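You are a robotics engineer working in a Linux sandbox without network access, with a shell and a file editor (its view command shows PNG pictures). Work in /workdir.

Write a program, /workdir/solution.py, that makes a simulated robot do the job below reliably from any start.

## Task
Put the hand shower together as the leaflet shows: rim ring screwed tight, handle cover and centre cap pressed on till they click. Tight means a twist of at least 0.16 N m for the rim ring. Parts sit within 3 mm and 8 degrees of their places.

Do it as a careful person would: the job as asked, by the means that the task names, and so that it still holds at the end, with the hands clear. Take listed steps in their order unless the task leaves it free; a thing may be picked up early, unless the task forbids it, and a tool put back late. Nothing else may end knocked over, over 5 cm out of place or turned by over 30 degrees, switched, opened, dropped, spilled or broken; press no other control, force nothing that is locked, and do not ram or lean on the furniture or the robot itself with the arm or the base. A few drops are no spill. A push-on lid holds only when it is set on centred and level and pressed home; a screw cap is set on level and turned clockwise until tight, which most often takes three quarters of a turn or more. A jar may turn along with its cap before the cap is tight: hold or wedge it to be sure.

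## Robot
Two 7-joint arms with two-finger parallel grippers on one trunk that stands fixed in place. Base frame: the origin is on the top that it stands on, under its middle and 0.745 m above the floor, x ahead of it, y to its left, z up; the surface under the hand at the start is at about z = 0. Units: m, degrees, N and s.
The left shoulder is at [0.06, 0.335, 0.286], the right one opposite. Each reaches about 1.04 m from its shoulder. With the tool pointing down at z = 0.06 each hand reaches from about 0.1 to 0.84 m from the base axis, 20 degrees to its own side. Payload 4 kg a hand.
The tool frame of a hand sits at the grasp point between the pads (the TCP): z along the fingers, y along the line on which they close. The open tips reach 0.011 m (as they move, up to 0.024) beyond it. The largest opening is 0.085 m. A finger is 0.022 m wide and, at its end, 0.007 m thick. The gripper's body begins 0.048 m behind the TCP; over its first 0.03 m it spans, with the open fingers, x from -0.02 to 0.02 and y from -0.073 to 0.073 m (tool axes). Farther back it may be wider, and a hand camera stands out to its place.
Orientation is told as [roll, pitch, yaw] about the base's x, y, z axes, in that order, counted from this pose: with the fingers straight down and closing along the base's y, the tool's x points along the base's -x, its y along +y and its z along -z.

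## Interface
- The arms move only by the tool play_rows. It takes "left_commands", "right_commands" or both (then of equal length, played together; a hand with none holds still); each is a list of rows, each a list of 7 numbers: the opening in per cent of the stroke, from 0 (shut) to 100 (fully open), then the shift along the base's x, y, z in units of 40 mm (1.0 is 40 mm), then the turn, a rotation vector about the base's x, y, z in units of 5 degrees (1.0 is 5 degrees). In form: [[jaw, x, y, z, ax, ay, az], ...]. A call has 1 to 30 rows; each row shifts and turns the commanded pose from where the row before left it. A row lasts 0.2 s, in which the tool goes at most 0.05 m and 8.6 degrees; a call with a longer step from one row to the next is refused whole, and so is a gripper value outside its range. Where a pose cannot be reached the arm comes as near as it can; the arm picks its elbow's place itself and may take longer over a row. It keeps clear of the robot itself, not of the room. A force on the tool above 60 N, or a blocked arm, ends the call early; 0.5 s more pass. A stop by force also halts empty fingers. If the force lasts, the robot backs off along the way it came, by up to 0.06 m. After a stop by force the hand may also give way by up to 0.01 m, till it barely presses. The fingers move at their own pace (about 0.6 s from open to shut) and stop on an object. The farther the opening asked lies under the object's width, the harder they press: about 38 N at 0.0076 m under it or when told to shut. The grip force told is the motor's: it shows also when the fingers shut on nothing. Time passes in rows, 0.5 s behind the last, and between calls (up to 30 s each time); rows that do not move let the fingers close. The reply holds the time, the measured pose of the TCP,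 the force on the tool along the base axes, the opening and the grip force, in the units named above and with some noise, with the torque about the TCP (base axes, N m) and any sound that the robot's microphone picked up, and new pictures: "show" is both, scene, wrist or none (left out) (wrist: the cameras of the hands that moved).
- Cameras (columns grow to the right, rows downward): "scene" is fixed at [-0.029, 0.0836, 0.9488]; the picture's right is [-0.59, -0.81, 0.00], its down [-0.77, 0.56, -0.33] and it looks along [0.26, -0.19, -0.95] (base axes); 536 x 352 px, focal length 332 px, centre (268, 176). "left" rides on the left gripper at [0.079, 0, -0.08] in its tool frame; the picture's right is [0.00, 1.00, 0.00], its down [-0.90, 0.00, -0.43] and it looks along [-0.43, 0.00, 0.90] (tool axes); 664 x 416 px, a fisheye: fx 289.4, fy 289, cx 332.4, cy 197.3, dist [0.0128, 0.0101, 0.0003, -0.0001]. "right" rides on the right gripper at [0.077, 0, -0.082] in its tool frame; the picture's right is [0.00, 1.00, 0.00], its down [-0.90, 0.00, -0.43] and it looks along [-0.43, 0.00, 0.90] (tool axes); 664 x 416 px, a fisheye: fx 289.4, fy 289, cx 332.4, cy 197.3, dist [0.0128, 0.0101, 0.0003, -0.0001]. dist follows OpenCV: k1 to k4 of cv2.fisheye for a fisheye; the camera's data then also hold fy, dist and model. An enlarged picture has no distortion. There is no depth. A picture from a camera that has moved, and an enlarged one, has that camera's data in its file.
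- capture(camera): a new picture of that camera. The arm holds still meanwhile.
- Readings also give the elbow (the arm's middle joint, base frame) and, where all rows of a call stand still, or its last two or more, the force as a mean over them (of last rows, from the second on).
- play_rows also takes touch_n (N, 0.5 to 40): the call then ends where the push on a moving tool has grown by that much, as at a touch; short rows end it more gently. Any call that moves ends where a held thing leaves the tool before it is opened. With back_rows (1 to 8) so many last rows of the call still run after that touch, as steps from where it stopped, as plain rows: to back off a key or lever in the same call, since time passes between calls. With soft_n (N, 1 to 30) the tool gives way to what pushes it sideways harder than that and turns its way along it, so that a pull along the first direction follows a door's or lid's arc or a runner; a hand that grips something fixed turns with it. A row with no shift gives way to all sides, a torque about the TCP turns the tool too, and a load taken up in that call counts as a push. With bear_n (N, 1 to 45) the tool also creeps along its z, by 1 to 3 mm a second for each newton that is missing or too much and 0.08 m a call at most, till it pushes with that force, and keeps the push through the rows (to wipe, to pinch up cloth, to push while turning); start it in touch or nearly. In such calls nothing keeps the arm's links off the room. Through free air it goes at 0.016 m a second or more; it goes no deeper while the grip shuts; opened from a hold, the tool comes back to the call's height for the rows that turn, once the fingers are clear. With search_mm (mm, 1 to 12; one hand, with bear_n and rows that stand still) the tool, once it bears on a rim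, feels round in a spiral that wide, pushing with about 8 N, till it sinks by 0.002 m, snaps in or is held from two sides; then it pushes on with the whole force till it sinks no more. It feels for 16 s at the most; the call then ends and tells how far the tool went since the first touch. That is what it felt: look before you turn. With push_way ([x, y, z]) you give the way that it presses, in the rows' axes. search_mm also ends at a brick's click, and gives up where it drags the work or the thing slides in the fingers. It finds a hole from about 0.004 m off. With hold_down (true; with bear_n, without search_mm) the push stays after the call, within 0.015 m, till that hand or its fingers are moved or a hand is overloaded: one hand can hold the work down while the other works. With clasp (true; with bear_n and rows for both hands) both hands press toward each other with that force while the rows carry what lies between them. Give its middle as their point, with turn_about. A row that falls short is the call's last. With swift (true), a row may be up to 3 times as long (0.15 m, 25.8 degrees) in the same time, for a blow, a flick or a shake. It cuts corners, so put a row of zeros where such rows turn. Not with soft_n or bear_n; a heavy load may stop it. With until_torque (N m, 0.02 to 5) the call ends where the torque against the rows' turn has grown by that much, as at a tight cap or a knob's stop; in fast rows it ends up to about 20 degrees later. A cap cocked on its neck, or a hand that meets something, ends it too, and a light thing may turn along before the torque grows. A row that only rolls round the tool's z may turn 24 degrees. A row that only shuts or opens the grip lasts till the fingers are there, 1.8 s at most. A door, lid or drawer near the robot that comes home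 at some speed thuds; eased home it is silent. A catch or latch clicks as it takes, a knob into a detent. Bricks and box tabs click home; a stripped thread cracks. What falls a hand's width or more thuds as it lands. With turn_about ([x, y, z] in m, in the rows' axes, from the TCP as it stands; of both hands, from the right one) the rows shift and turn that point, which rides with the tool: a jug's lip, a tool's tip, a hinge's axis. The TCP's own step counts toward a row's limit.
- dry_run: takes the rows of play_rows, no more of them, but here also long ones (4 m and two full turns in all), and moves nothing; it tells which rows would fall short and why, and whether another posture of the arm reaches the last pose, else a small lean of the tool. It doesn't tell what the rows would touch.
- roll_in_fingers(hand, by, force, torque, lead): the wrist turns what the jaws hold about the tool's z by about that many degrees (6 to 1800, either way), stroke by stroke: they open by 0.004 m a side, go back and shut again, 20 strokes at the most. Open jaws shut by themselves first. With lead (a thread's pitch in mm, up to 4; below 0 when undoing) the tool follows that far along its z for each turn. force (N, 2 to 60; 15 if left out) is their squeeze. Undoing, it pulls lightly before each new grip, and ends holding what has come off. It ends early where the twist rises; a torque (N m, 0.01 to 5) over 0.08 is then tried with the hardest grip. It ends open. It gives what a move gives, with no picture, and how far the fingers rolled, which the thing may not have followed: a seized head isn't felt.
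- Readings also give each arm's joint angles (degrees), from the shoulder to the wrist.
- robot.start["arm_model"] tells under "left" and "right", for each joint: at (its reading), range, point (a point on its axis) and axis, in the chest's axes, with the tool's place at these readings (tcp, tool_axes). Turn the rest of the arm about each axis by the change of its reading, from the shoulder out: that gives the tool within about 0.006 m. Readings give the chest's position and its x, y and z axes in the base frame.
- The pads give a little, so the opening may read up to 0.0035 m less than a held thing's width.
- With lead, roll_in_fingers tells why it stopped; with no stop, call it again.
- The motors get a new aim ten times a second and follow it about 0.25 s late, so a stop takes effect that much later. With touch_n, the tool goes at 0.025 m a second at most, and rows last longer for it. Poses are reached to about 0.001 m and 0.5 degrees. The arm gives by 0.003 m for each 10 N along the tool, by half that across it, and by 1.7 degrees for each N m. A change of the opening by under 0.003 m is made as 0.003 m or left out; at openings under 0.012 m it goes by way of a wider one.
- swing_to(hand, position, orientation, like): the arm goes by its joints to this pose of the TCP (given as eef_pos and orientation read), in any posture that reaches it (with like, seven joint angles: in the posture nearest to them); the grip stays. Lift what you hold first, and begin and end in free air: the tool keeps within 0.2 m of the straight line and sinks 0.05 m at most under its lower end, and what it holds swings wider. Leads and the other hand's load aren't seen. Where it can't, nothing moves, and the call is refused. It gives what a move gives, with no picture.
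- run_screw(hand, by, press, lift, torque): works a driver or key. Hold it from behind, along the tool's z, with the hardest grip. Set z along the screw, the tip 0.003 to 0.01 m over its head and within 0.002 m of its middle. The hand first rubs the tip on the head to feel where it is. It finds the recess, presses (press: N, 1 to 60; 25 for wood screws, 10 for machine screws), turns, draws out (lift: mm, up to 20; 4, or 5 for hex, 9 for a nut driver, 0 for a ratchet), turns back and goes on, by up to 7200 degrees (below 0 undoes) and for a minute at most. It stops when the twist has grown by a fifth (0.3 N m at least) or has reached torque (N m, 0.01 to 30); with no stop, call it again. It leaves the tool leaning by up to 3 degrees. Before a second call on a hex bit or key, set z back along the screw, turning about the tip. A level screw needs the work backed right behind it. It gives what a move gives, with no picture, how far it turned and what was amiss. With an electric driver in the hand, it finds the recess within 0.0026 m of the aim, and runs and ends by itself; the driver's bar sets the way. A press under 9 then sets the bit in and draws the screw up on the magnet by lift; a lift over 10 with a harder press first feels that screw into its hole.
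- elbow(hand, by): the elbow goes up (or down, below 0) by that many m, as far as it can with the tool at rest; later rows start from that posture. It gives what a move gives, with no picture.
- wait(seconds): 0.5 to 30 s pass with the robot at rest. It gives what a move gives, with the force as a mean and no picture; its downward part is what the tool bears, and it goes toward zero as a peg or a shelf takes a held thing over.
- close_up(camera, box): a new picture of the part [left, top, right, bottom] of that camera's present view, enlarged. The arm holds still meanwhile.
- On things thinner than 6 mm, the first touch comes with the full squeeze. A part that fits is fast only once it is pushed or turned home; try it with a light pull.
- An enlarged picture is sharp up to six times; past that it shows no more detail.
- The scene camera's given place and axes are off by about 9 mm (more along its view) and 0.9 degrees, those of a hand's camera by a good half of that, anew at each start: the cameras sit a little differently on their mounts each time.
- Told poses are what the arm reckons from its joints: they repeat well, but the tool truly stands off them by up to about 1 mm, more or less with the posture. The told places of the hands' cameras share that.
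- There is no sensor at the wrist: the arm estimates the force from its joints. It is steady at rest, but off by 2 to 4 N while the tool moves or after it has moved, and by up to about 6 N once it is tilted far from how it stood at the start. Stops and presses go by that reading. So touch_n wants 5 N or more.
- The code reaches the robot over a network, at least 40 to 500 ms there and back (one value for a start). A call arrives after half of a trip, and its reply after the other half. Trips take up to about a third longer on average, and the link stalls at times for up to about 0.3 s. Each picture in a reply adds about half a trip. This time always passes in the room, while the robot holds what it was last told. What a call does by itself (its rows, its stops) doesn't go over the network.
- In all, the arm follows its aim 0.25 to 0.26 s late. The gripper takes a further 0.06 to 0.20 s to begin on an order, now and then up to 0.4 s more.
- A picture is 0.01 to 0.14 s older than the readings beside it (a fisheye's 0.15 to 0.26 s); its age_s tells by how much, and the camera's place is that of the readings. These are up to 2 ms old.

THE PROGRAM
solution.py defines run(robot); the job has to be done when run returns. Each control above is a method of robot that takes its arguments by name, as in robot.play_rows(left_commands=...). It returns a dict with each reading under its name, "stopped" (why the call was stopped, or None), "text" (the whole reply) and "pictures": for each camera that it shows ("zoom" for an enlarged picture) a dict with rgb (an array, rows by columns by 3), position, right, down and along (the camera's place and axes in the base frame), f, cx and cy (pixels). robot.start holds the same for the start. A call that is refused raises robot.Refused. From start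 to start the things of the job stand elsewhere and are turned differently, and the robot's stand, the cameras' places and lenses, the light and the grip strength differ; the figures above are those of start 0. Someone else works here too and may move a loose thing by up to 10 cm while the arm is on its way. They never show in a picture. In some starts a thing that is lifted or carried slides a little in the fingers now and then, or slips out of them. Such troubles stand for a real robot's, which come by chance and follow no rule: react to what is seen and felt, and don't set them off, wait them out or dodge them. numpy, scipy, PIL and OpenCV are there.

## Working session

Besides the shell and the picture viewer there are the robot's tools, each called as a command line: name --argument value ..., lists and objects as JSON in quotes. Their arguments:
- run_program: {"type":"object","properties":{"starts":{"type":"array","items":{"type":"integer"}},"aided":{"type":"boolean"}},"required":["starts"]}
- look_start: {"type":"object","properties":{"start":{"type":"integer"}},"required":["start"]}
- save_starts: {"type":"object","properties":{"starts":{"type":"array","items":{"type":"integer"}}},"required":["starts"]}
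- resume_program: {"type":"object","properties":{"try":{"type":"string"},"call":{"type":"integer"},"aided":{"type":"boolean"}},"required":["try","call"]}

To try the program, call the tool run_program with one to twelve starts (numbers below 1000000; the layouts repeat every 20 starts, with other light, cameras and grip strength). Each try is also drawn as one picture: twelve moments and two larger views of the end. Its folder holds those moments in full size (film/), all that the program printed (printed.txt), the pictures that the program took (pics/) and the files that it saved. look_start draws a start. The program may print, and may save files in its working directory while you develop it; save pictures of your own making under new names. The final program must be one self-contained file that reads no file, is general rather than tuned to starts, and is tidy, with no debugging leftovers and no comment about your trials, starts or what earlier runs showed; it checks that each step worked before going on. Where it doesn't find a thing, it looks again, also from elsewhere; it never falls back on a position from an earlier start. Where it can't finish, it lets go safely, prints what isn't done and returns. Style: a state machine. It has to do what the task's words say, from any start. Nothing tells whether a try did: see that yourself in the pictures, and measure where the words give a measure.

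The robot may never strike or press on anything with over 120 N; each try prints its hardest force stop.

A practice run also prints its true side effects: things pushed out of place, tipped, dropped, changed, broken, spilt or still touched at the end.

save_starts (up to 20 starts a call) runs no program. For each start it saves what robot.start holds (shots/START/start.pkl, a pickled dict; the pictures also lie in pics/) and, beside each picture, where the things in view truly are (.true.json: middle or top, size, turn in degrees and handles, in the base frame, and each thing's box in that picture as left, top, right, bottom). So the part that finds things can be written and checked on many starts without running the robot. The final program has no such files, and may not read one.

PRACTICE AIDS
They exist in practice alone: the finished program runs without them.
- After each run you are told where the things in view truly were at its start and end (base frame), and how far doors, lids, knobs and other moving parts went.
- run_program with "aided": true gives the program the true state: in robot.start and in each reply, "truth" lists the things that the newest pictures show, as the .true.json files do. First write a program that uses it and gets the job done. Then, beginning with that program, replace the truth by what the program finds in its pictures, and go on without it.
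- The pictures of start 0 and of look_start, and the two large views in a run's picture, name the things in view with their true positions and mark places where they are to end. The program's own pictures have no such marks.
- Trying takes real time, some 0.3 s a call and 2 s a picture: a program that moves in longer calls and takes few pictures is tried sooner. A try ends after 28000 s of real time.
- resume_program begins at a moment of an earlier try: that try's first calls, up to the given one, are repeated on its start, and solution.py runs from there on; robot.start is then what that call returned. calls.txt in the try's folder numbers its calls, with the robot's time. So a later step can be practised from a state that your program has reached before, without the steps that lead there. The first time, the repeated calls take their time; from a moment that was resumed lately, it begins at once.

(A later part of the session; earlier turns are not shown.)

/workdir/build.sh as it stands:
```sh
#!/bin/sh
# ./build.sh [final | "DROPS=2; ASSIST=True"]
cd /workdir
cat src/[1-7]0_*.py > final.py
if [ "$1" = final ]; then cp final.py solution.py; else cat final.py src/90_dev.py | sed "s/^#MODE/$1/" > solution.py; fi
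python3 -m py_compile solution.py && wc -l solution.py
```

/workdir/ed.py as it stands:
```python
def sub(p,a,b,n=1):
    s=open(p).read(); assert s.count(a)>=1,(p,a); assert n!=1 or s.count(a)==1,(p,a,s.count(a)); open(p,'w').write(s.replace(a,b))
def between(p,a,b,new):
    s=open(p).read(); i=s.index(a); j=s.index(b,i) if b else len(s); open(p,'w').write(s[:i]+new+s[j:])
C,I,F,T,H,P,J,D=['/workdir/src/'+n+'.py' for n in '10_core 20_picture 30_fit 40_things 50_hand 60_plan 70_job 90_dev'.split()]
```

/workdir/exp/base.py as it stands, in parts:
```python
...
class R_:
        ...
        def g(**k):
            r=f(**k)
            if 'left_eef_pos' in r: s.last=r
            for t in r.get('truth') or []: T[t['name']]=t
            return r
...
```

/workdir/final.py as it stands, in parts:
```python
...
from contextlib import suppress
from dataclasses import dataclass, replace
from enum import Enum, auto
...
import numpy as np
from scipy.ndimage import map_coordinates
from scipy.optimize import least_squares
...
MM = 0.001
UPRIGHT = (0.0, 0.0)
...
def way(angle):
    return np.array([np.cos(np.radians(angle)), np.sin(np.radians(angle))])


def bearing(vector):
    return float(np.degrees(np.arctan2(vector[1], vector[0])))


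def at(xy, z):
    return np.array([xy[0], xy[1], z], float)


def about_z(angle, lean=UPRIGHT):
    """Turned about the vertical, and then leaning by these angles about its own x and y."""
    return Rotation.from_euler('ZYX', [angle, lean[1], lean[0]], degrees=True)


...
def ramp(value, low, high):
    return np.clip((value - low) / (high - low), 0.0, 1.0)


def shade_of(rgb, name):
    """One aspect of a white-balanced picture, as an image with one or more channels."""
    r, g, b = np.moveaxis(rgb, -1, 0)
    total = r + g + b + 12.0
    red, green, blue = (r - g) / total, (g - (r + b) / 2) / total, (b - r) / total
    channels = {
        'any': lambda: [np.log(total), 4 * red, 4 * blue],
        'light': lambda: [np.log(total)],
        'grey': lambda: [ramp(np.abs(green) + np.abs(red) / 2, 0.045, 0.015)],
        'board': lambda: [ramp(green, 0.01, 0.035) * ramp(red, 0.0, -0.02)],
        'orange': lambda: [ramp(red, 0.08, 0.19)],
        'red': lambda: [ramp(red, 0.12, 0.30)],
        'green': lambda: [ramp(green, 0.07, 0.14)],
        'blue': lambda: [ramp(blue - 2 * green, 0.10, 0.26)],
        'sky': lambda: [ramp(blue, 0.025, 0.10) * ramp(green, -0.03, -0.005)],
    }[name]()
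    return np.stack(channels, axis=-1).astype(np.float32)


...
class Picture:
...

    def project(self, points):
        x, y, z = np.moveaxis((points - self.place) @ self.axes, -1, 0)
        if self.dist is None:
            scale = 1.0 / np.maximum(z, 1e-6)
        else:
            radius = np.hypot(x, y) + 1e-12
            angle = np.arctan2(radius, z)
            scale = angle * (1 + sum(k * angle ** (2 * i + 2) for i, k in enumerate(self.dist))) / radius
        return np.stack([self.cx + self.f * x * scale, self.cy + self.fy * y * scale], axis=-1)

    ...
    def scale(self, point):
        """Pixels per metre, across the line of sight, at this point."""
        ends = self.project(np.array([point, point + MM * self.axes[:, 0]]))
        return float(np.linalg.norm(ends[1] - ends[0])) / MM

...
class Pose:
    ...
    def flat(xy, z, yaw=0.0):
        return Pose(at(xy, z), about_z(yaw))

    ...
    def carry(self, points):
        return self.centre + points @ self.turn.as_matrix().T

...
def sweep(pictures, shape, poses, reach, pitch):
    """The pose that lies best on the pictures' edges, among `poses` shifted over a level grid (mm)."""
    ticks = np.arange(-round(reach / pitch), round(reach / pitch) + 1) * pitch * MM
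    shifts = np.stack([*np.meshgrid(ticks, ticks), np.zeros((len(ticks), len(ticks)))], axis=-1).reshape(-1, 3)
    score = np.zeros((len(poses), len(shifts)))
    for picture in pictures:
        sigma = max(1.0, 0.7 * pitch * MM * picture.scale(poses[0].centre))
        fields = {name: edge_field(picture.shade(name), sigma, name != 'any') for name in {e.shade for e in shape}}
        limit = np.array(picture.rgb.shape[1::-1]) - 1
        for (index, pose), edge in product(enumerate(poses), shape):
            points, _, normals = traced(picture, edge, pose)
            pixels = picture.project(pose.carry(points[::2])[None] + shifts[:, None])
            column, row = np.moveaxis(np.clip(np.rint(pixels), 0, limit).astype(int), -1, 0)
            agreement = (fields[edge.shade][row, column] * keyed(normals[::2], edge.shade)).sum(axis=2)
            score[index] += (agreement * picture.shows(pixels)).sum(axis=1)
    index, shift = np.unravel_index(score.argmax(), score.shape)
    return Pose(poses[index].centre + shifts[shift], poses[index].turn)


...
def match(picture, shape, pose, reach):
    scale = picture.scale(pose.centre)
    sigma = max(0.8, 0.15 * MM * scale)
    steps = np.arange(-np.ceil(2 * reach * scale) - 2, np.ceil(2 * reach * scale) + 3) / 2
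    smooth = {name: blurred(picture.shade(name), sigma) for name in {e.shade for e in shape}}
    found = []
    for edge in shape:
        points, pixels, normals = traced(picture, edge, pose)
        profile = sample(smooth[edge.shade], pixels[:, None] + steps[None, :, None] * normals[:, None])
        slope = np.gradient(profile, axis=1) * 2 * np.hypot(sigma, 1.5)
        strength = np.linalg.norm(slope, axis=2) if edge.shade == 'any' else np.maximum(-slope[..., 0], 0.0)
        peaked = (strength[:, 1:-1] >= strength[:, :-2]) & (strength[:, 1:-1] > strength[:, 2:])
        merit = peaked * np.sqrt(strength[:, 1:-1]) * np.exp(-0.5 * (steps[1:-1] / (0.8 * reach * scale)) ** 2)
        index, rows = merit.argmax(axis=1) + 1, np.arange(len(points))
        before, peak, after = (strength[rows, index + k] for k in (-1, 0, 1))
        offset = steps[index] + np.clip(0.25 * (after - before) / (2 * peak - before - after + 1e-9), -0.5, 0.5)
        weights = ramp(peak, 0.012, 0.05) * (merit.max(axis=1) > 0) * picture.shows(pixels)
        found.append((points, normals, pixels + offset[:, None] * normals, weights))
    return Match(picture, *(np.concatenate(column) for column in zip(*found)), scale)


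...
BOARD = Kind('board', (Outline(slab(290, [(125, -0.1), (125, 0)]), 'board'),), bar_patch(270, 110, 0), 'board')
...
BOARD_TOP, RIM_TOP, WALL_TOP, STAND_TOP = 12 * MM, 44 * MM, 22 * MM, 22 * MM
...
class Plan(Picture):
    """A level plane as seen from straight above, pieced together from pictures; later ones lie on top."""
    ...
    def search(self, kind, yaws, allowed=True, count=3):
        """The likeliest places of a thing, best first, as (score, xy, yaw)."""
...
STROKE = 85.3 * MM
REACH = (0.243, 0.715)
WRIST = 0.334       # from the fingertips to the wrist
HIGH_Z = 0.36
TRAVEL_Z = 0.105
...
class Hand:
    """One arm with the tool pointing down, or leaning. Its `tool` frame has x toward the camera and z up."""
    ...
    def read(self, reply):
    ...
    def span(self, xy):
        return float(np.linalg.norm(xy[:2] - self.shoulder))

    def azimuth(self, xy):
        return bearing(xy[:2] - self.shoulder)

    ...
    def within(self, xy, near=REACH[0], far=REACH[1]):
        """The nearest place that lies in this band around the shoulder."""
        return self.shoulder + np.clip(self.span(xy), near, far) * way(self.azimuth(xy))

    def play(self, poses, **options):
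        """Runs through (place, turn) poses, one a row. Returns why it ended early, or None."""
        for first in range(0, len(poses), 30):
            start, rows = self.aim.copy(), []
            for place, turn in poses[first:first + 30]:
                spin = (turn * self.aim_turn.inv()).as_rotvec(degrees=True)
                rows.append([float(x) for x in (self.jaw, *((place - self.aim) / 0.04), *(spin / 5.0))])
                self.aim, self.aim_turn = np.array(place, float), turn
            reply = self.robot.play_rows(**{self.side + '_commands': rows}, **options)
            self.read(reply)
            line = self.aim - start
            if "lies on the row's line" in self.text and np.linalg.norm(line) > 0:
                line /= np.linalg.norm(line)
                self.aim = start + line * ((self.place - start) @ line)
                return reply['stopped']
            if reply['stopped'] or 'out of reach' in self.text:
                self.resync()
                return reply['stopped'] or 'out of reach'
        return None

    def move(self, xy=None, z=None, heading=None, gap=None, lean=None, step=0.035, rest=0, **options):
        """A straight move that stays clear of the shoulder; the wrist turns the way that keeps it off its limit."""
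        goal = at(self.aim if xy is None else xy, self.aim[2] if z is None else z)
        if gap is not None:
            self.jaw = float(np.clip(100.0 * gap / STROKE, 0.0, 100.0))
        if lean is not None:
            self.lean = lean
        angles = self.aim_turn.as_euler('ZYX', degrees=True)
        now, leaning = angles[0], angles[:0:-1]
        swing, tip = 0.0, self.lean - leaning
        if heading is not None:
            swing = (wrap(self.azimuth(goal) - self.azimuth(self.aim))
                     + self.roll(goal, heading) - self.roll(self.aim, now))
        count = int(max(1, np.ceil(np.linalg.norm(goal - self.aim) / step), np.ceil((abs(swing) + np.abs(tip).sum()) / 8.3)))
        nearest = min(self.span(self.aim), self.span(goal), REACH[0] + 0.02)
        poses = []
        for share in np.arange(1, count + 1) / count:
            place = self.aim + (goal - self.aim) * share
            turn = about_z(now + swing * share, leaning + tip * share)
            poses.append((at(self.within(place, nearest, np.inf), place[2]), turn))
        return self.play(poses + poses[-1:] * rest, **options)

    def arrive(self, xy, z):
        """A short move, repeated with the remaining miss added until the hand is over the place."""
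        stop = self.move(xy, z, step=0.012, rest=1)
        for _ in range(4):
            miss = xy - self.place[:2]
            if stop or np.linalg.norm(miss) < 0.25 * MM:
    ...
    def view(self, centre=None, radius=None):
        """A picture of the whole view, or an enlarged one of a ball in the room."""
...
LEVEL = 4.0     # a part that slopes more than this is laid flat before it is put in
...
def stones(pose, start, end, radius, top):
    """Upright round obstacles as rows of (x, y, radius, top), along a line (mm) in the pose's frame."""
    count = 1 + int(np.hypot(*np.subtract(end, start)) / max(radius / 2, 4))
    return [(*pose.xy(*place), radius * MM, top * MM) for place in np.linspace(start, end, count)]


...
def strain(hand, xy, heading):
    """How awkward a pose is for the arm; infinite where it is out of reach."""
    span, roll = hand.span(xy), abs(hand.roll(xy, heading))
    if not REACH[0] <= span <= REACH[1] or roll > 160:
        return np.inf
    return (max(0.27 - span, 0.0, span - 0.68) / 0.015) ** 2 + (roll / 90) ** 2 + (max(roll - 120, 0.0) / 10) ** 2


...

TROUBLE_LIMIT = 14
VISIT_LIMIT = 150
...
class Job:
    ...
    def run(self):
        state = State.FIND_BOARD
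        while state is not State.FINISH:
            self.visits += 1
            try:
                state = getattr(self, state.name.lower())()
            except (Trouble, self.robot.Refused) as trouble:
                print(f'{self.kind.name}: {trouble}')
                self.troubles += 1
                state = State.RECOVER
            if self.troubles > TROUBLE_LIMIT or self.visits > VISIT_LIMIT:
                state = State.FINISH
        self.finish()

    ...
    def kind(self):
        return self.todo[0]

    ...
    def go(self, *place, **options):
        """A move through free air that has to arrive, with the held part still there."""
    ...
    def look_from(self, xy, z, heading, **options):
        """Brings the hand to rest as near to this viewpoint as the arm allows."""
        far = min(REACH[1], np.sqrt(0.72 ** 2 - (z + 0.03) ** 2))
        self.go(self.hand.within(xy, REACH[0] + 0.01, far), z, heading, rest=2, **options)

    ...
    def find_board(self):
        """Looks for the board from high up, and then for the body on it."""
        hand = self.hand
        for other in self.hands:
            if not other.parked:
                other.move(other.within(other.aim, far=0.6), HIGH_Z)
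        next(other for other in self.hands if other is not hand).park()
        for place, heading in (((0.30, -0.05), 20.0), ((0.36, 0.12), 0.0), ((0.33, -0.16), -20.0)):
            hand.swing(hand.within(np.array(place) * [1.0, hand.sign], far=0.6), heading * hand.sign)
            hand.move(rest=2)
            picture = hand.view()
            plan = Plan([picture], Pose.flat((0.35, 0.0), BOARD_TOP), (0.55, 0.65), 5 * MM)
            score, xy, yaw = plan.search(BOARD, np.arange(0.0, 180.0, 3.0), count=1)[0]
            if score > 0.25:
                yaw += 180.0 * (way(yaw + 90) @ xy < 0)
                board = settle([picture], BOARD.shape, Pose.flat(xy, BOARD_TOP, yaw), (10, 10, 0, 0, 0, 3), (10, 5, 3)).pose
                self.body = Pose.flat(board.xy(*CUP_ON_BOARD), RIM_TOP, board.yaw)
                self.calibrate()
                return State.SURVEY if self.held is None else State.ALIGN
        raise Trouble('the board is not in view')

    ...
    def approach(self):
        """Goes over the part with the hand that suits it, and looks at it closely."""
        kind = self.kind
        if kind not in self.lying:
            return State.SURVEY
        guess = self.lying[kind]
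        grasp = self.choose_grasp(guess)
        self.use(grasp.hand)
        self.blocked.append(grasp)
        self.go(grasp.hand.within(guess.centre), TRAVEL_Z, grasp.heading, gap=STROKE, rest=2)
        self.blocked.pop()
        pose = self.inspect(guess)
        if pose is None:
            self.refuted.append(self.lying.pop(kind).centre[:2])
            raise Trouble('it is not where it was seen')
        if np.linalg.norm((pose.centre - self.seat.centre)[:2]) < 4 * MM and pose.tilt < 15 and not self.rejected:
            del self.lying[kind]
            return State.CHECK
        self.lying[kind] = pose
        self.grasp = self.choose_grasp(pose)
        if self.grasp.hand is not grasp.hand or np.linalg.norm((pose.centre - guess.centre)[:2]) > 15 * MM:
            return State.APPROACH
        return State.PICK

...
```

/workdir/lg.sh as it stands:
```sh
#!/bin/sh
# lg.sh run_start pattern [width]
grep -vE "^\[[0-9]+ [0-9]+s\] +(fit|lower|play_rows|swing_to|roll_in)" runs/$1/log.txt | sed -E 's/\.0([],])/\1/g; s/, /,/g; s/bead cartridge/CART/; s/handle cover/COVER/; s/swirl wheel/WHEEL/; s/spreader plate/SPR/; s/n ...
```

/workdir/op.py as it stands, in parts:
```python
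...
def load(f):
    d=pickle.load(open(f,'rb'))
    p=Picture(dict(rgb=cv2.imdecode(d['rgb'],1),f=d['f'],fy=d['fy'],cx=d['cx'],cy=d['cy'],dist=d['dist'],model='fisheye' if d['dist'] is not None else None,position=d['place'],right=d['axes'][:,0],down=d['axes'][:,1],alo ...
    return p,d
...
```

```bash
cd /workdir && for s in 40 42 43 46 47 49 50 52 53 56; do echo "== $s"; ./lg.sh 033_start$s "DROP|SURVEY d.*WRONG|INSPECT d|SKIPPED" 130 | grep -E "CART|CAP" | sed -E 's/^\[[0-9]+ [0-9]+s\] +//; s/INSPECT //; s/views /v/' | awk '{k=$0; sub(/^d[0-9]+ /,"",k); gsub(/[0-9.]+/,"",k); if(k!=p)print; p=k}' | head -11; done
```

```text
== 40
DROP CART at body [114,-11]
SURVEY d006 CART WRONG got [216,163] yaw 90 true [-353,-106,-736] tilt 115 yaw 29.0
SKIPPED CART
DROP CAP at body [68,-18]
d093 CAP ok v1 got [211.7,-74.2,18] 0 true [212,-75,18] 0 body [51,-28]
SKIPPED CAP
== 42
DROP CART at body [-20,5]
d011 CART ok v1 got [182.3,-81.6,20.5] 0 true [182,-81,21] 61 body [-140,-19]
DROP CART at body [5,17]
d014 CART ok v2 got [337.3,-117.2,31.5] 16 true [337,-117,31] 17 body [-5,66]
d017 CART ok v1 got [405.8,-166.5,20.5] 0 true [406,-166,21] 32 body [79,80]
DROP CAP at body [108,-20]
d166 CAP WRONG v2 got [300,-50.2,26.4] 0 true [300,-51,18] 0 body [-77,86]
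DROP CAP at body [50,9]
d170 CAP WRONG v2 got [384.3,-181.6,28.8] 1 true [384,-181,18] 180 body [74,54]
d173 CAP WRONG v2 got None None true [396,-165,21] 85 body [71,74]
d176 CAP WRONG v2 got [388.8,-161.7,26.3] 0 true [388,-162,18] 0 body [64,70]
== 43
DROP CAP at body [65,7]
d166 CAP ok v1 got [384,-181.1,18] 0 true [384,-181,18] 0 body [74,55]
DROP CAP at body [19,-1]
d169 CAP WRONG v2 got None None true [304,-189,55] 0 body [23,-8]
== 46
DROP CART at body [-24,70]
d007 CART ok v1 got [208.8,-36.5,20.5] 0 true [209,-36,21] 57 body [-152,32]
DROP CAP at body [-175,-44]
d095 CAP ok v2 got [132.3,-66,29.3] 1 true [132,-66,29] 0 body [-185,-45]
DROP CAP at body [-190,-28]
SURVEY d100 CAP WRONG got [328,-195] yaw 0 true [29,-57,9] tilt 85 yaw 68.0
SKIPPED CAP
== 47
DROP CART at body [-10,-103]
d008 CART ok v1 got [207.6,-220.8,8.5] 0 true [209,-221,9] 46 body [-22,-147]
DROP CART at body [-2,21]
d011 CART ok v1 got [546.6,-149.6,20.5] 0 true [548,-149,20] 61 body [170,141]
DROP CAP at body [84,9]
d206 CAP ok v1 got [414.5,-168.1,18] 0 true [416,-168,18] 0 body [89,38]
== 49
DROP CAP at body [-187,-33]
d085 CAP WRONG v2 got None None true [237,-67,21] 85 body [-110,-19]
d088 CAP ok v1 got [237.7,-68.9,18] 0 true [238,-69,18] 0 body [-108,-20]
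== 50
DROP CART at body [61,-2]
d008 CART ok v1 got [355.1,-292.9,20.5] 0 true [356,-292,20] 151 body [134,-93]
DROP CART at body [35,14]
d011 CART ok v1 got [395.9,-116.6,20.5] 0 true [397,-116,21] 156 body [38,60]
DROP CAP at body [42,-7]
d071 CAP WRONG v1 got [346.4,-242.2,18] 0 true [348,-241,18] 180 body [92,-65]
d073 CAP WRONG v2 got None None true [417,-307,21] 85 body [188,-62]
d076 CAP ok v1 got [414.8,-299.3,18] 0 true [417,-299,18] 0 body [182,-57]
DROP CAP at body [22,-18]
SURVEY d081 CAP WRONG got [357,-162] yaw 0 true [197,-425,9] tilt 90 yaw -101.0
SKIPPED CAP
== 52
SKIPPED CART
DROP CAP at body [39,54]
d153 CAP ok v1 got [291.3,-162.6,18] 0 true [291,-163,18] 0 body [39,51]
DROP CAP at body [-209,-22]
d156 CAP WRONG v2 got None None true [168,127,21] 86 body [-251,-72]
d159 CAP ok v1 got [292.5,87.2,18] 0 true [292,87,18] 0 body [-211,52]
== 53
DROP CART at body [5,12]
SURVEY d006 CART WRONG got [217,163] yaw 90 true [395,49,9] tilt 113 yaw -90.0
d007 CART ok v1 got [395,48.6,8.5] 0 true [395,49,9] 113 body [-75,155]
SKIPPED CART
DROP CAP at body [59,21]
d167 CAP WRONG v1 got [239.6,-108.3,18] 0 true [240,-110,22] 180 body [85,-0]
d180 CAP WRONG v2 got None None true [239,-110,22] 180 body [85,-1]
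d183 CAP WRONG v1 got [237.8,-112.8,18] 0 true [239,-110,22] 180 body [85,-1]
d185 CAP WRONG v2 got [305.6,-101.8,19.4] 30 true [307,-101,21] 85 body [76,67]
SKIPPED CAP
== 56
DROP CART at body [-138,8]
SURVEY d006 CART WRONG got [214,164] yaw 90 true [394,77,8] tilt 17 yaw -91.0
d007 CART ok v1 got [394.1,76.6,8.5] 0 true [394,77,8] 17 body [-101,154]
SKIPPED CART
DROP CAP at body [70,-4]
d125 CAP WRONG v1 got [262.9,-105,18] 0 true [263,-105,18] 180 body [78,19]
d135 CAP WRONG v2 got None None true [312,-104,21] 85 body [77,68]
d138 CAP WRONG v1 got [312.8,-104.9,18] 0 true [312,-105,18] 180 body [78,68]
d144 CAP WRONG v2 got None None true [335,-129,21] 85 body [103,91]
d147 CAP ok v1 got [333.7,-59.7,18] 0 true [333,-60,18] 0 body [34,90]
DROP CAP at body [117,15]
```

```bash
cd /workdir && cat > e1.py <<'E'
from ed import *
sub(I,"'board': lambda: [ramp(green, 0.01, 0.035) * ramp(red, 0.0, -0.02)],","'board': lambda: [ramp(green, 0.008, 0.023) * ramp(red, 0.03, 0.01)],")
sub(I,"""    def project(self, points):
        x, y, z""","""    def tinted(self, tint):
        other = copy(self)
        other.tint, other.shades = np.array(tint, float), {}
        return other

    def project(self, points):
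        x, y, z""")
sub(C,"from dataclasses","from copy import copy\nfrom dataclasses")
sub(F,"sigma = max(1.0, 0.7 * pitch * MM * picture.scale(poses[0].centre))","sigma = float(np.clip(0.7 * pitch * MM * picture.scale(poses[0].centre), 1.0, 20.0))")
sub(F,"    scale = picture.scale(pose.centre)\n","    scale = float(np.clip(picture.scale(pose.centre), 0.1 / MM, 30 / MM))\n")
between(J,"            picture = hand.view()\n            plan","            if score > 0.25:","""            seen, found = hand.view(), []
            for green in (0.96, 1.0, 1.04):
                picture = seen.tinted((1.0, green, 1.0))
                plan = Plan([picture], Pose.flat((0.35, 0.0), BOARD_TOP), (0.55, 0.65), 5 * MM)
                found.append((*plan.search(BOARD, np.arange(0.0, 180.0, 3.0), count=1)[0], picture))
            score, xy, yaw, picture = max(found, key=lambda option: option[0])
""")
sub(J,"if score > 0.25:","if score > 0.4:")
sub(H,"""    def play(self, poses, **options):""","""    def aloof(self, xy):
        \"\"\"The nearest place where the hand can turn without meeting the other arm.\"\"\"
        other = self.shoulder * [1.0, -1.0]
        return other + max(np.linalg.norm(xy[:2] - other), ELBOW_ROOM) * way(bearing(xy[:2] - other))

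    def play(self, poses, **options):""")
sub(H,"WRIST = 0.334","ELBOW_ROOM = 0.172\nWRIST = 0.334")
sub(H,"\"\"\"A straight move that stays clear of the shoulder; the wrist turns the way that keeps it off its limit.\"\"\"","\"\"\"A straight move that bends round the shoulders; the wrist turns the way that keeps it off its limit.\"\"\"")
between(H,"        count = int(max(1, np.ceil(np.linalg.norm(goal","        return self.play(poses + poses","""        nearest = min(self.span(self.aim), self.span(goal), REACH[0] + 0.02)
        route = [(*self.aim, 0.0)]
        for share in np.linspace(0.0, 1.0, 60):
            place = self.aim + (goal - self.aim) * share
            bent = self.within(place, nearest, np.inf)
            route.append((*(bent if heading is None else self.aloof(bent)), place[2], share))
        route = np.array(route + [(*goal, 1.0)])
        legs = np.diff(route, axis=0)
        rows = np.maximum(np.linalg.norm(legs[:, :3], axis=1) / step, legs[:, 3] * (abs(swing) + np.abs(tip).sum()) / 8.3)
        marks = np.cumsum(np.append(0.0, rows + 1e-9))
        stops = interp1d(marks, route, axis=0)(np.linspace(0.0, marks[-1], 1 + int(max(1, np.ceil(marks[-1] - 1e-3))))[1:])
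        poses = [(stop[:3], about_z(now + swing * stop[3], leaning + tip * stop[3])) for stop in stops]
""")
sub(C,"from scipy.ndimage","from scipy.interpolate import interp1d\nfrom scipy.ndimage")
sub(J,"self.go(self.hand.within(xy, REACH[0] + 0.01, far), z, heading, rest=2, **options)","self.go(self.hand.aloof(self.hand.within(xy, REACH[0] + 0.01, far)), z, heading, rest=2, **options)")
sub(J,"self.go(grasp.hand.within(guess.centre), TRAVEL_Z, grasp.heading, gap=STROKE, rest=2)","self.look_from(guess.centre, TRAVEL_Z, grasp.heading, gap=STROKE)")
sub(P,"""    return (max(0.27 - span, 0.0, span - 0.68) / 0.015) ** 2 + (roll / 90) ** 2 + (max(roll - 120, 0.0) / 10) ** 2""",
"""    cramped = max(0.27 - span, span - 0.68, np.linalg.norm(hand.aloof(xy) - xy[:2]))
    return (cramped / 0.015) ** 2 + (roll / 90) ** 2 + (max(roll - 120, 0.0) / 10) ** 2""")
sub(J,"except (Trouble, self.robot.Refused) as trouble:","except (Trouble, self.robot.Refused, *MISFITS) as trouble:")
sub(J,"TROUBLE_LIMIT = 14","MISFITS = (ValueError, RuntimeError, cv2.error)     # what a fit raises on a picture that makes no sense\nTROUBLE_LIMIT = 14")
sub(J,"""        self.blocked.pop()
        plain =""","""        self.blocked.pop()
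        if pose.tilt > LEVEL:
            self.taken += stones(pose, (0, 0), (0, 0), kind.size[0] / 2, 20)
        plain =""")
E
python3 e1.py && ./build.sh && cat t15.py | head -30
```

```text
1657 solution.py
import time,sys
exec(open('/workdir/final.py').read())
import pickle
# offline smoke test of the planner with a fake robot
st=pickle.load(open(sorted(__import__('glob').glob('shots/*/start.pkl'))[0],'rb'))
class R:
    start=st
    class Refused(Exception): pass
j=Job(R()); j.body=Pose.flat((.329,-.130),RIM_TOP,-45.); j.hand=j.hands[1]
def show(k,pose):
    j.todo=list(PARTS[PARTS.index(k):]); t=time.time(); g=j.choose_grasp(pose)
    print(k.name,round(pose.tilt),g.hand.side,np.round(g.xy*1000),round(g.heading),'tips',round(g.tips*1000,1),'w',round(g.width*1000,1),g.lean,'cost',round(g.cost,1),'t',round(time.time()-t,1))
def tilted(c,tilt,down): return turned(Pose.flat(np.array(c[:2])*MM,c[2]*MM),[tilt],at(way(down+90),0.))[0]
show(SEAL,Pose.flat((.177,-.014),.022)); show(SEAL,tilted((307,-123,35),47,162)); show(SEAL,tilted((182,-19,21),14,-45)); show(SEAL,Pose.flat((.27,-.044),.014))
show(WHEEL,tilted((253,153,14),15,120)); show(WHEEL,tilted((290,-120,33),55,165)); show(NOZZLE,Pose.flat((.323,.013),.018)); show(RING,Pose.flat((.374,-.303),.0185))
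show(CAP,tilted((394,-108,21),90,30)); show(CAP,tilted((394,-108,18),180,30)); show(CAP,tilted((342,-124,55),90,30))
show(COVER,Pose.flat((.552,-.299),.019,-141)); show(CARTRIDGE,Pose.flat((.524,-.223),.0205,-129)); show(COVER,Pose(at((.552,-.299),.025),about_z(20,(90,0))))
```

```bash
cd /workdir && cat > t18.py <<'E'
exec(open('/workdir/final.py').read())
import pickle
st=pickle.load(open('shots/12/start.pkl','rb'))
class R: start=st
h=Hand(R(),'left'); g=np.random.default_rng(0); worst=[0,0]; 
def play(poses,**k):
    p,t=h.aim,h.aim_turn
    for q,u in poses:
        worst[0]=max(worst[0],np.linalg.norm(q-p)); worst[1]=max(worst[1],(u*t.inv()).magnitude()*57.3); p,t=q,u
    h.aim,h.aim_turn=np.array(p),t; return poses
h.play=play
for i in range(300):
    xy=h.within(g.uniform([.12,-.35],[.6,.3])); z=g.uniform(.04,.3); hd=h.azimuth(xy)+g.uniform(-140,140)
    if np.linalg.norm(xy-[.06,-.335])<.11: continue
    h.move(xy,z,hd,lean=(0.,0.) if i%3 else (35.,0.)); assert np.allclose(h.aim,at(xy,z)),(h.aim,xy)
print(worst)
h.aim=np.array([.29,-.335,.105]); h.aim_turn=about_z(25.)
for q,u in h.move(np.array([.152,-.248]),.105,-117.,lean=UPRIGHT): print(np.round(q*1000),round(Pose(q,u).yaw))
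print(len(h.move(rest=2)),len(h.move(z=.105-.015,step=.0015)))
E
python3 t18.py
```

```text
[np.float64(0.03499330866165272), 8.26316295235028]
[ 282. -330.  105.] 17
[ 274. -325.  105.] 9
[ 267. -320.  105.] 1
[ 259. -315.  105.] -7
[ 251. -310.  105.] -15
[ 243. -305.  105.] -23
[ 235. -301.  105.] -31
[ 228. -296.  105.] -39
[ 226. -289.  105.] -47
[ 224. -282.  105.] -55
[ 221. -274.  105.] -63
[ 218. -267.  105.] -71
[ 214. -258.  105.] -80
[ 209. -250.  105.] -88
[ 204. -241.  105.] -96
[ 198. -232.  105.] -104
[ 190. -223.  105.] -112
[ 177. -225.  105.] -117
[ 152. -248.  105.] -117
3 10
```

run_program --starts '[60,63,65,66,69,70,71,72,73,74,76,45]' --aided true

```text
start 60: the program ran to its end; ended at 956 s after 559 calls; force stops 0; side effects: none; picture: runs/036_start60/film.png
truly, at the start (base frame, m): bead cartridge middle [0.158, -0.166, 0.02], turned 94.0 degrees; swirl wheel middle [0.133, 0.158, 0.015], turned -165.0 degrees; spreader plate middle [0.313, -0.067, 0.016], turned -22.0 degrees; nozzle plate middle [0.146, 0.093, 0.018], turned 9.0 degrees; rim seal middle [0.215, 0.165, 0.022], turned -90.0 degrees; handle cover middle [0.26, -0.25, 0.019], turned 142.0 degrees; rim ring middle [0.151, 0.008, 0.019], turned -88.0 degrees; centre cap middle [0.174, -0.232, 0.018], turned 179.0 degrees; hand shower leaflet middle [0.506, -0.041, 0.133], turned -90.0 degrees; blue pyjama top middle [0.464, -0.46, 0.039], its own corners (two of the hem, then the upper outer ends) [[0.32, -0.581, 0.002], [0.608, -0.58, 0.002], [0.534, -0.481, 0.047], [0.396, -0.476, 0.047]], the middle of its top edge [0.465, -0.56, 0.047], 43% lying open; folded pyjama top middle [0.464, -0.472, 0.01], turned -91.0 degrees; hand shower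 board middle [0.26, -0.06, 0.015], turned -90.0 degrees; shower body middle [0.24, -0.092, 0.033], turned -90.0 degrees
truly, at the end (base frame, m): swirl wheel middle [0.241, -0.026, 0.022], turned -121.0 degrees; spreader plate middle [0.241, -0.025, 0.03], turned 96.0 degrees; nozzle plate middle [0.24, -0.026, 0.04], turned -39.0 degrees; rim seal middle [0.24, -0.026, 0.034], turned -139.0 degrees; handle cover middle [0.241, -0.122, 0.03], turned 90.0 degrees; rim ring middle [0.241, -0.026, 0.043], turned -133.0 degrees; centre cap middle [0.241, -0.026, 0.053], turned -89.0 degrees; blue pyjama top middle [0.464, -0.46, 0.039], its own corners (two of the hem, then the upper outer ends) [[0.32, -0.581, 0.002], [0.608, -0.58, 0.002], [0.534, -0.481, 0.047], [0.396, -0.476, 0.047]], the middle of its top edge [0.465, -0.56, 0.047], 43% lying open; folded pyjama top middle [0.464, -0.472, 0.01], turned -91.0 degrees
handle cover: it does not click
handle cover: it does not click
handle cover: it does not click
handle cover: it does not click
handle cover: it does not sit right
handle cover: the fingers did not close on it
handle cover: the fingers did not close on it
handle cover: the fingers did not close on it
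handle cover: the fingers did not close on it
swirl wheel: the fingers did not close on it
The hand shower is assembled.

start 63: the program ran to its end; ended at 771 s after 415 calls; force stops 0; side effects: none; picture: runs/036_start63/film.png
truly, at the start (base frame, m): bead cartridge middle [0.456, -0.432, 0.021], turned 21.0 degrees; swirl wheel middle [0.237, 0.114, 0.011], turned -48.0 degrees; spreader plate middle [0.286, -0.03, 0.016], turned -96.0 degrees; nozzle plate middle [0.206, -0.214, 0.018], turned 78.0 degrees; rim seal middle [0.141, -0.049, 0.022], turned -45.0 degrees; handle cover middle [0.352, -0.117, 0.019], turned 103.0 degrees; rim ring middle [0.48, -0.23, 0.019], turned -66.0 degrees; centre cap middle [0.52, -0.286, 0.018], turned -15.0 degrees; hand shower leaflet middle [0.52, -0.006, 0.133], turned -46.0 degrees; shower body middle [0.341, -0.214, 0.033], turned -45.0 degrees; hand shower board middle [0.332, -0.177, 0.015], turned -45.0 degrees; blue pyjama top middle [0.759, -0.315, 0.039], its own corners (two of the hem, then the upper outer ends) [[0.743, -0.503, 0.002], [0.946, -0.298, 0.002], [0.824, -0.281, 0.047], [0.723, -0.375, 0.047]], the middle of its top edge [0.831, -0.385, 0.047], 43% lying open; folded pyjama top middle [0.768, -0.324, 0.01], turned -46.0 degrees
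truly, at the end (base frame, m): nozzle plate middle [0.293, -0.167, 0.04], turned 160.0 degrees; rim seal middle [0.293, -0.167, 0.034], turned -51.0 degrees; handle cover middle [0.362, -0.234, 0.03], turned 135.0 degrees; rim ring middle [0.293, -0.167, 0.043], turned -170.0 degrees; centre cap middle [0.293, -0.167, 0.053], turned 106.0 degrees
swirl wheel: the fingers did not close on it
swirl wheel: it is not where it was seen
swirl wheel: it slipped out of the fingers
rim seal: it slipped out of the fingers
rim ring: the fingers did not close on it
rim ring: it is not where it was seen
The hand shower is assembled.

start 65: the program ran to its end; ended at 781 s after 344 calls; force stops 0; side effects: none; picture: runs/036_start65/film.png
truly, at the start (base frame, m): bead cartridge middle [0.494, -0.391, 0.02], turned 137.0 degrees; swirl wheel middle [0.17, 0.074, 0.015], turned -132.0 degrees; spreader plate middle [0.244, -0.104, 0.016], turned 91.0 degrees; nozzle plate middle [0.363, -0.045, 0.018], turned -64.0 degrees; rim seal middle [0.177, -0.014, 0.022], turned -45.0 degrees; handle cover middle [0.528, -0.302, 0.019], turned -106.0 degrees; rim ring middle [0.385, -0.335, 0.019], turned 128.0 degrees; centre cap middle [0.503, -0.171, 0.018], turned -150.0 degrees; hand shower leaflet middle [0.53, 0.048, 0.133], turned -47.0 degrees; shower body middle [0.376, -0.178, 0.033], turned -45.0 degrees; hand shower board middle [0.368, -0.141, 0.015], turned -45.0 degrees
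truly, at the end (base frame, m): bead cartridge middle [0.397, -0.199, 0.024], turned 136.0 degrees; swirl wheel middle [0.329, -0.132, 0.022], turned 146.0 degrees; spreader plate middle [0.329, -0.131, 0.03], turned 51.0 degrees; nozzle plate middle [0.329, -0.131, 0.04], turned 172.0 degrees; rim seal middle [0.329, -0.132, 0.034], turned -127.0 degrees; handle cover middle [0.397, -0.199, 0.03], turned 135.0 degrees; rim ring middle [0.329, -0.131, 0.043], turned 171.0 degrees; centre cap middle [0.329, -0.131, 0.053], turned -28.0 degrees
swirl wheel: it slipped out of the fingers
rim ring: it is not in view
The hand shower is assembled.

start 66: the program ran to its end; ended at 623 s after 333 calls; force stops 0; side effects: none; picture: runs/036_start66/film.png
truly, at the start (base frame, m): bead cartridge middle [0.45, -0.197, 0.021], turned 120.0 degrees; swirl wheel middle [0.229, 0.1, 0.016], turned 36.0 degrees; spreader plate middle [0.346, -0.087, 0.016], turned -121.0 degrees; nozzle plate middle [0.198, -0.161, 0.018], turned -64.0 degrees; rim seal middle [0.141, -0.05, 0.022], turned -45.0 degrees; handle cover middle [0.508, -0.299, 0.019], turned -104.0 degrees; rim ring middle [0.374, -0.374, 0.019], turned 72.0 degrees; centre cap middle [0.268, -0.254, 0.018], turned 56.0 degrees; hand shower leaflet middle [0.516, -0.004, 0.133], turned -46.0 degrees; shower body middle [0.341, -0.214, 0.033], turned -45.0 degrees; hand shower board middle [0.332, -0.177, 0.015], turned -45.0 degrees
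truly, at the end (base frame, m): spreader plate middle [0.292, -0.166, 0.03], turned -129.0 degrees; nozzle plate middle [0.293, -0.166, 0.04], turned -50.0 degrees; rim seal middle [0.293, -0.166, 0.034], turned -96.0 degrees; handle cover middle [0.361, -0.234, 0.03], turned 135.0 degrees; rim ring middle [0.293, -0.166, 0.043], turned -180.0 degrees; centre cap middle [0.293, -0.166, 0.053], turned 135.0 degrees
nozzle plate: the fingers did not close on it
nozzle plate: it is not where it was seen
The hand shower is assembled.

start 69: the program ran to its end; ended at 955 s after 558 calls; force stops 0; side effects: none; picture: runs/036_start69/film.png
truly, at the start (base frame, m): bead cartridge middle [0.389, -0.279, 0.021], turned -45.0 degrees; swirl wheel middle [0.282, 0.141, 0.011], turned 1.0 degrees; spreader plate middle [0.443, -0.084, 0.016], turned -46.0 degrees; nozzle plate middle [0.312, -0.035, 0.018], turned -156.0 degrees; rim seal middle [0.177, -0.014, 0.022], turned -45.0 degrees; handle cover middle [0.599, -0.261, 0.019], turned 177.0 degrees; rim ring middle [0.22, -0.1, 0.019], turned -152.0 degrees; centre cap middle [0.409, -0.052, 0.018], turned 60.0 degrees; hand shower leaflet middle [0.546, 0.038, 0.133], turned -45.0 degrees; shower body middle [0.376, -0.178, 0.033], turned -45.0 degrees; hand shower board middle [0.368, -0.141, 0.015], turned -45.0 degrees
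truly, at the end (base frame, m): bead cartridge middle [0.399, -0.199, 0.024], turned -46.0 degrees; swirl wheel middle [0.332, -0.131, 0.022], turned 140.0 degrees; spreader plate middle [0.332, -0.131, 0.03], turned 94.0 degrees; nozzle plate middle [0.332, -0.131, 0.04], turned 114.0 degrees; rim seal middle [0.332, -0.131, 0.034], turned -113.0 degrees; handle cover middle [0.399, -0.2, 0.03], turned 134.0 degrees; rim ring middle [0.331, -0.131, 0.043], turned 153.0 degrees; centre cap middle [0.331, -0.131, 0.053], turned 52.0 degrees
swirl wheel: the fingers did not close on it
centre cap: it is not in its place
centre cap: it is not where it was seen
centre cap: it is not where it was seen
centre cap: it is not in its place
centre cap: it is not in its place
centre cap: it is not in its place
centre cap: it is not in its place
centre cap: it is not in its place
centre cap: it is not in its place
centre cap: it is not in its place
centre cap: it is not in its place
centre cap: it is not in its place
centre cap: it is not in its place
centre cap: it is not in its place
centre cap: it is not in its place
Not done: centre cap

start 70: the program ran to its end; ended at 616 s after 308 calls; force stops 0; side effects: none; picture: runs/036_start70/film.png
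truly, at the start (base frame, m): bead cartridge middle [0.313, -0.26, 0.02], turned 27.0 degrees; swirl wheel middle [0.245, 0.134, 0.016], turned -104.0 degrees; spreader plate middle [0.296, -0.021, 0.016], turned -163.0 degrees; nozzle plate middle [0.432, -0.115, 0.018], turned 108.0 degrees; rim seal middle [0.177, -0.014, 0.022], turned -45.0 degrees; handle cover middle [0.26, -0.204, 0.019], turned 28.0 degrees; rim ring middle [0.411, -0.329, 0.019], turned 70.0 degrees; centre cap middle [0.353, -0.298, 0.018], turned 156.0 degrees; hand shower leaflet middle [0.542, 0.035, 0.133], turned -43.0 degrees; shower body middle [0.376, -0.178, 0.033], turned -45.0 degrees; hand shower board middle [0.368, -0.141, 0.015], turned -45.0 degrees
truly, at the end (base frame, m): bead cartridge middle [0.396, -0.198, 0.025], turned -45.0 degrees; swirl wheel middle [0.329, -0.131, 0.022], turned -122.0 degrees; spreader plate middle [0.329, -0.131, 0.03], turned -178.0 degrees; nozzle plate middle [0.329, -0.13, 0.04], turned 20.0 degrees; rim seal middle [0.329, -0.131, 0.034], turned -120.0 degrees; handle cover middle [0.397, -0.198, 0.03], turned 135.0 degrees; rim ring middle [0.329, -0.131, 0.043], turned 123.0 degrees; centre cap middle [0.329, -0.131, 0.053], turned -122.0 degrees
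The hand shower is assembled.

start 71: the program ran to its end; ended at 565 s after 297 calls; force stops 0; side effects: none; picture: runs/036_start71/film.png
truly, at the start (base frame, m): bead cartridge middle [0.59, -0.248, 0.021], turned -180.0 degrees; swirl wheel middle [0.227, 0.098, 0.016], turned -111.0 degrees; spreader plate middle [0.254, -0.203, 0.016], turned 77.0 degrees; nozzle plate middle [0.401, -0.05, 0.018], turned -157.0 degrees; rim seal middle [0.177, -0.014, 0.022], turned -45.0 degrees; handle cover middle [0.552, -0.33, 0.019], turned 145.0 degrees; rim ring middle [0.454, -0.345, 0.019], turned 5.0 degrees; centre cap middle [0.342, -0.24, 0.018], turned -16.0 degrees; hand shower leaflet middle [0.52, 0.046, 0.133], turned -46.0 degrees; shower body middle [0.376, -0.178, 0.033], turned -45.0 degrees; hand shower board middle [0.368, -0.141, 0.015], turned -45.0 degrees
truly, at the end (base frame, m): bead cartridge middle [0.399, -0.199, 0.024], turned 135.0 degrees; swirl wheel middle [0.329, -0.132, 0.022], turned 164.0 degrees; spreader plate middle [0.329, -0.132, 0.03], turned 168.0 degrees; nozzle plate middle [0.329, -0.132, 0.04], turned 134.0 degrees; rim seal middle [0.329, -0.132, 0.034], turned -119.0 degrees; handle cover middle [0.397, -0.199, 0.03], turned 135.0 degrees; rim ring middle [0.329, -0.132, 0.043], turned 60.0 degrees; centre cap middle [0.329, -0.132, 0.053], turned 47.0 degrees
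The hand shower is assembled.

start 72: the program ran to its end; ended at 709 s after 325 calls; force stops 0; side effects: none; picture: runs/036_start72/film.png
truly, at the start (base frame, m): bead cartridge middle [0.309, -0.328, 0.02], turned 25.0 degrees; swirl wheel middle [0.132, -0.163, 0.015], turned 152.0 degrees; spreader plate middle [0.254, -0.012, 0.016], turned -119.0 degrees; nozzle plate middle [0.351, -0.063, 0.018], turned 61.0 degrees; rim seal middle [0.215, 0.065, 0.022], turned -90.0 degrees; handle cover middle [0.152, -0.248, 0.019], turned 63.0 degrees; rim ring middle [0.329, -0.217, 0.019], turned -144.0 degrees; centre cap middle [0.293, -0.107, 0.018], turned -20.0 degrees; hand shower leaflet middle [0.499, -0.175, 0.133], turned -90.0 degrees; blue pyjama top middle [0.464, -0.56, 0.039], its own corners (two of the hem, then the upper outer ends) [[0.32, -0.681, 0.002], [0.608, -0.68, 0.002], [0.534, -0.581, 0.047], [0.396, -0.576, 0.047]], the middle of its top edge [0.465, -0.66, 0.047], 43% lying open; folded pyjama top middle [0.464, -0.572, 0.01], turned -91.0 degrees; hand shower board middle [0.26, -0.16, 0.015], turned -90.0 degrees; shower body middle [0.24, -0.192, 0.033], turned -90.0 degrees
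truly, at the end (base frame, m): bead cartridge middle [0.24, -0.22, 0.025], turned -89.0 degrees; swirl wheel middle [0.24, -0.126, 0.022], turned 97.0 degrees; spreader plate middle [0.24, -0.125, 0.03], turned -160.0 degrees; nozzle plate middle [0.239, -0.125, 0.04], turned 14.0 degrees; rim seal middle [0.239, -0.125, 0.034], turned -144.0 degrees; handle cover middle [0.24, -0.221, 0.03], turned -89.0 degrees; rim ring middle [0.239, -0.125, 0.043], turned 174.0 degrees; centre cap middle [0.239, -0.125, 0.053], turned -5.0 degrees; blue pyjama top middle [0.464, -0.56, 0.039], its own corners (two of the hem, then the upper outer ends) [[0.32, -0.681, 0.002], [0.608, -0.68, 0.002], [0.534, -0.581, 0.047], [0.396, -0.576, 0.047]], the middle of its top edge [0.465, -0.66, 0.047], 43% lying open; folded pyjama top middle [0.464, -0.572, 0.01], turned -91.0 degrees
bead cartridge: the fingers did not close on it
bead cartridge: it is not where it was seen
The hand shower is assembled.

start 73: the program ran to its end; ended at 652 s after 305 calls; force stops 0; side effects: none; picture: runs/036_start73/film.png
truly, at the start (base frame, m): bead cartridge middle [0.35, -0.283, 0.021], turned -152.0 degrees; swirl wheel middle [0.358, 0.177, 0.016], turned -25.0 degrees; spreader plate middle [0.161, -0.07, 0.016], turned 163.0 degrees; nozzle plate middle [0.33, -0.089, 0.018], turned 159.0 degrees; rim seal middle [0.215, 0.165, 0.022], turned -90.0 degrees; handle cover middle [0.16, 0.062, 0.019], turned 35.0 degrees; rim ring middle [0.33, -0.165, 0.019], turned -90.0 degrees; centre cap middle [0.183, -0.292, 0.018], turned -73.0 degrees; blue pyjama top middle [0.464, -0.46, 0.039], its own corners (two of the hem, then the upper outer ends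) [[0.32, -0.581, 0.002], [0.608, -0.58, 0.002], [0.534, -0.481, 0.047], [0.396, -0.476, 0.047]], the middle of its top edge [0.465, -0.56, 0.047], 43% lying open; folded pyjama top middle [0.464, -0.472, 0.01], turned -91.0 degrees; hand shower leaflet middle [0.51, -0.06, 0.133], turned -90.0 degrees; hand shower board middle [0.26, -0.06, 0.015], turned -90.0 degrees; shower body middle [0.24, -0.092, 0.033], turned -90.0 degrees
truly, at the end (base frame, m): swirl wheel middle [0.241, -0.026, 0.022], turned -63.0 degrees; spreader plate middle [0.241, -0.026, 0.03], turned -123.0 degrees; nozzle plate middle [0.241, -0.026, 0.04], turned 72.0 degrees; rim seal middle [0.241, -0.026, 0.034], turned -93.0 degrees; handle cover middle [0.241, -0.122, 0.03], turned 90.0 degrees; rim ring middle [0.24, -0.026, 0.043], turned -138.0 degrees; centre cap middle [0.24, -0.026, 0.053], turned -52.0 degrees; blue pyjama top middle [0.464, -0.46, 0.039], its own corners (two of the hem, then the upper outer ends) [[0.32, -0.581, 0.002], [0.608, -0.58, 0.002], [0.534, -0.481, 0.047], [0.396, -0.476, 0.047]], the middle of its top edge [0.465, -0.56, 0.047], 43% lying open; folded pyjama top middle [0.464, -0.472, 0.01], turned -91.0 degrees
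spreader plate: the fingers did not close on it
spreader plate: it is not where it was seen
The hand shower is assembled.

start 74: the program ran to its end; ended at 639 s after 322 calls; force stops 0; side effects: none; picture: runs/036_start74/film.png
truly, at the start (base frame, m): bead cartridge middle [0.467, -0.396, 0.021], turned -77.0 degrees; swirl wheel middle [0.191, 0.078, 0.016], turned 52.0 degrees; spreader plate middle [0.508, -0.185, 0.016], turned 160.0 degrees; nozzle plate middle [0.388, -0.096, 0.018], turned -134.0 degrees; rim seal middle [0.177, -0.014, 0.022], turned -45.0 degrees; handle cover middle [0.22, -0.169, 0.019], turned -141.0 degrees; rim ring middle [0.352, -0.267, 0.019], turned 147.0 degrees; centre cap middle [0.286, -0.05, 0.018], turned -6.0 degrees; hand shower leaflet middle [0.529, 0.036, 0.133], turned -45.0 degrees; shower body middle [0.376, -0.178, 0.033], turned -45.0 degrees; hand shower board middle [0.368, -0.141, 0.015], turned -45.0 degrees
truly, at the end (base frame, m): bead cartridge middle [0.396, -0.197, 0.024], turned -45.0 degrees; swirl wheel middle [0.328, -0.13, 0.022], turned 91.0 degrees; spreader plate middle [0.328, -0.13, 0.03], turned 106.0 degrees; nozzle plate middle [0.328, -0.13, 0.04], turned -149.0 degrees; rim seal middle [0.328, -0.13, 0.034], turned -134.0 degrees; handle cover middle [0.396, -0.198, 0.03], turned -45.0 degrees; rim ring middle [0.328, -0.13, 0.043], turned -156.0 degrees; centre cap middle [0.328, -0.13, 0.053], turned -6.0 degrees
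handle cover: it does not go in
The hand shower is assembled.

start 76: the program ran to its end; ended at 647 s after 302 calls; force stops 0; side effects: none; picture: runs/036_start76/film.png
truly, at the start (base frame, m): bead cartridge middle [0.325, -0.275, 0.021], turned -90.0 degrees; swirl wheel middle [0.334, 0.219, 0.016], turned -116.0 degrees; spreader plate middle [0.152, -0.153, 0.016], turned -41.0 degrees; nozzle plate middle [0.143, 0.081, 0.018], turned 133.0 degrees; rim seal middle [0.215, 0.165, 0.022], turned -90.0 degrees; handle cover middle [0.198, -0.333, 0.019], turned -68.0 degrees; rim ring middle [0.336, -0.146, 0.019], turned 47.0 degrees; centre cap middle [0.348, -0.056, 0.018], turned 61.0 degrees; hand shower leaflet middle [0.505, -0.075, 0.133], turned -91.0 degrees; blue pyjama top middle [0.464, -0.46, 0.039], its own corners (two of the hem, then the upper outer ends) [[0.32, -0.581, 0.002], [0.608, -0.58, 0.002], [0.534, -0.481, 0.047], [0.396, -0.476, 0.047]], the middle of its top edge [0.465, -0.56, 0.047], 43% lying open; folded pyjama top middle [0.464, -0.472, 0.01], turned -91.0 degrees; hand shower board middle [0.26, -0.06, 0.015], turned -90.0 degrees; shower body middle [0.24, -0.092, 0.033], turned -90.0 degrees
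truly, at the end (base frame, m): bead cartridge middle [0.24, -0.122, 0.025], turned -89.0 degrees; swirl wheel middle [0.241, -0.026, 0.022], turned 177.0 degrees; spreader plate middle [0.24, -0.026, 0.03], turned 50.0 degrees; nozzle plate middle [0.24, -0.026, 0.04], turned 144.0 degrees; rim seal middle [0.24, -0.025, 0.034], turned -97.0 degrees; handle cover middle [0.24, -0.122, 0.03], turned -90.0 degrees; rim ring middle [0.24, -0.026, 0.043], turned 1.0 degrees; centre cap middle [0.24, -0.026, 0.053], turned -8.0 degrees; blue pyjama top middle [0.464, -0.46, 0.039], its own corners (two of the hem, then the upper outer ends) [[0.32, -0.581, 0.002], [0.608, -0.58, 0.002], [0.534, -0.481, 0.047], [0.396, -0.476, 0.047]], the middle of its top edge [0.465, -0.56, 0.047], 43% lying open; folded pyjama top middle [0.464, -0.472, 0.01], turned -91.0 degrees
The hand shower is assembled.

start 45: the program ran to its end; ended at 634 s after 326 calls; force stops 0; side effects: none; picture: runs/036_start45/film.png
truly, at the start (base frame, m): bead cartridge middle [0.494, -0.391, 0.02], turned 137.0 degrees; swirl wheel middle [0.17, 0.074, 0.015], turned -132.0 degrees; spreader plate middle [0.244, -0.104, 0.016], turned 91.0 degrees; nozzle plate middle [0.363, -0.045, 0.018], turned -64.0 degrees; rim seal middle [0.177, -0.014, 0.022], turned -45.0 degrees; handle cover middle [0.528, -0.302, 0.019], turned -106.0 degrees; rim ring middle [0.385, -0.335, 0.019], turned 128.0 degrees; centre cap middle [0.503, -0.171, 0.018], turned -150.0 degrees; hand shower leaflet middle [0.53, 0.048, 0.133], turned -47.0 degrees; shower body middle [0.376, -0.178, 0.033], turned -45.0 degrees; hand shower board middle [0.368, -0.141, 0.015], turned -45.0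 degrees
truly, at the end (base frame, m): bead cartridge middle [0.397, -0.197, 0.024], turned 135.0 degrees; swirl wheel middle [0.329, -0.132, 0.022], turned 153.0 degrees; spreader plate middle [0.33, -0.131, 0.03], turned 50.0 degrees; nozzle plate middle [0.33, -0.131, 0.04], turned 170.0 degrees; rim seal middle [0.33, -0.131, 0.034], turned -127.0 degrees; handle cover middle [0.397, -0.199, 0.03], turned 135.0 degrees; rim ring middle [0.329, -0.131, 0.043], turned 171.0 degrees; centre cap middle [0.329, -0.131, 0.053], turned -28.0 degrees
swirl wheel: the fingers did not close on it
swirl wheel: it is not where it was seen
rim ring: it is not in view
The hand shower is assembled.
```

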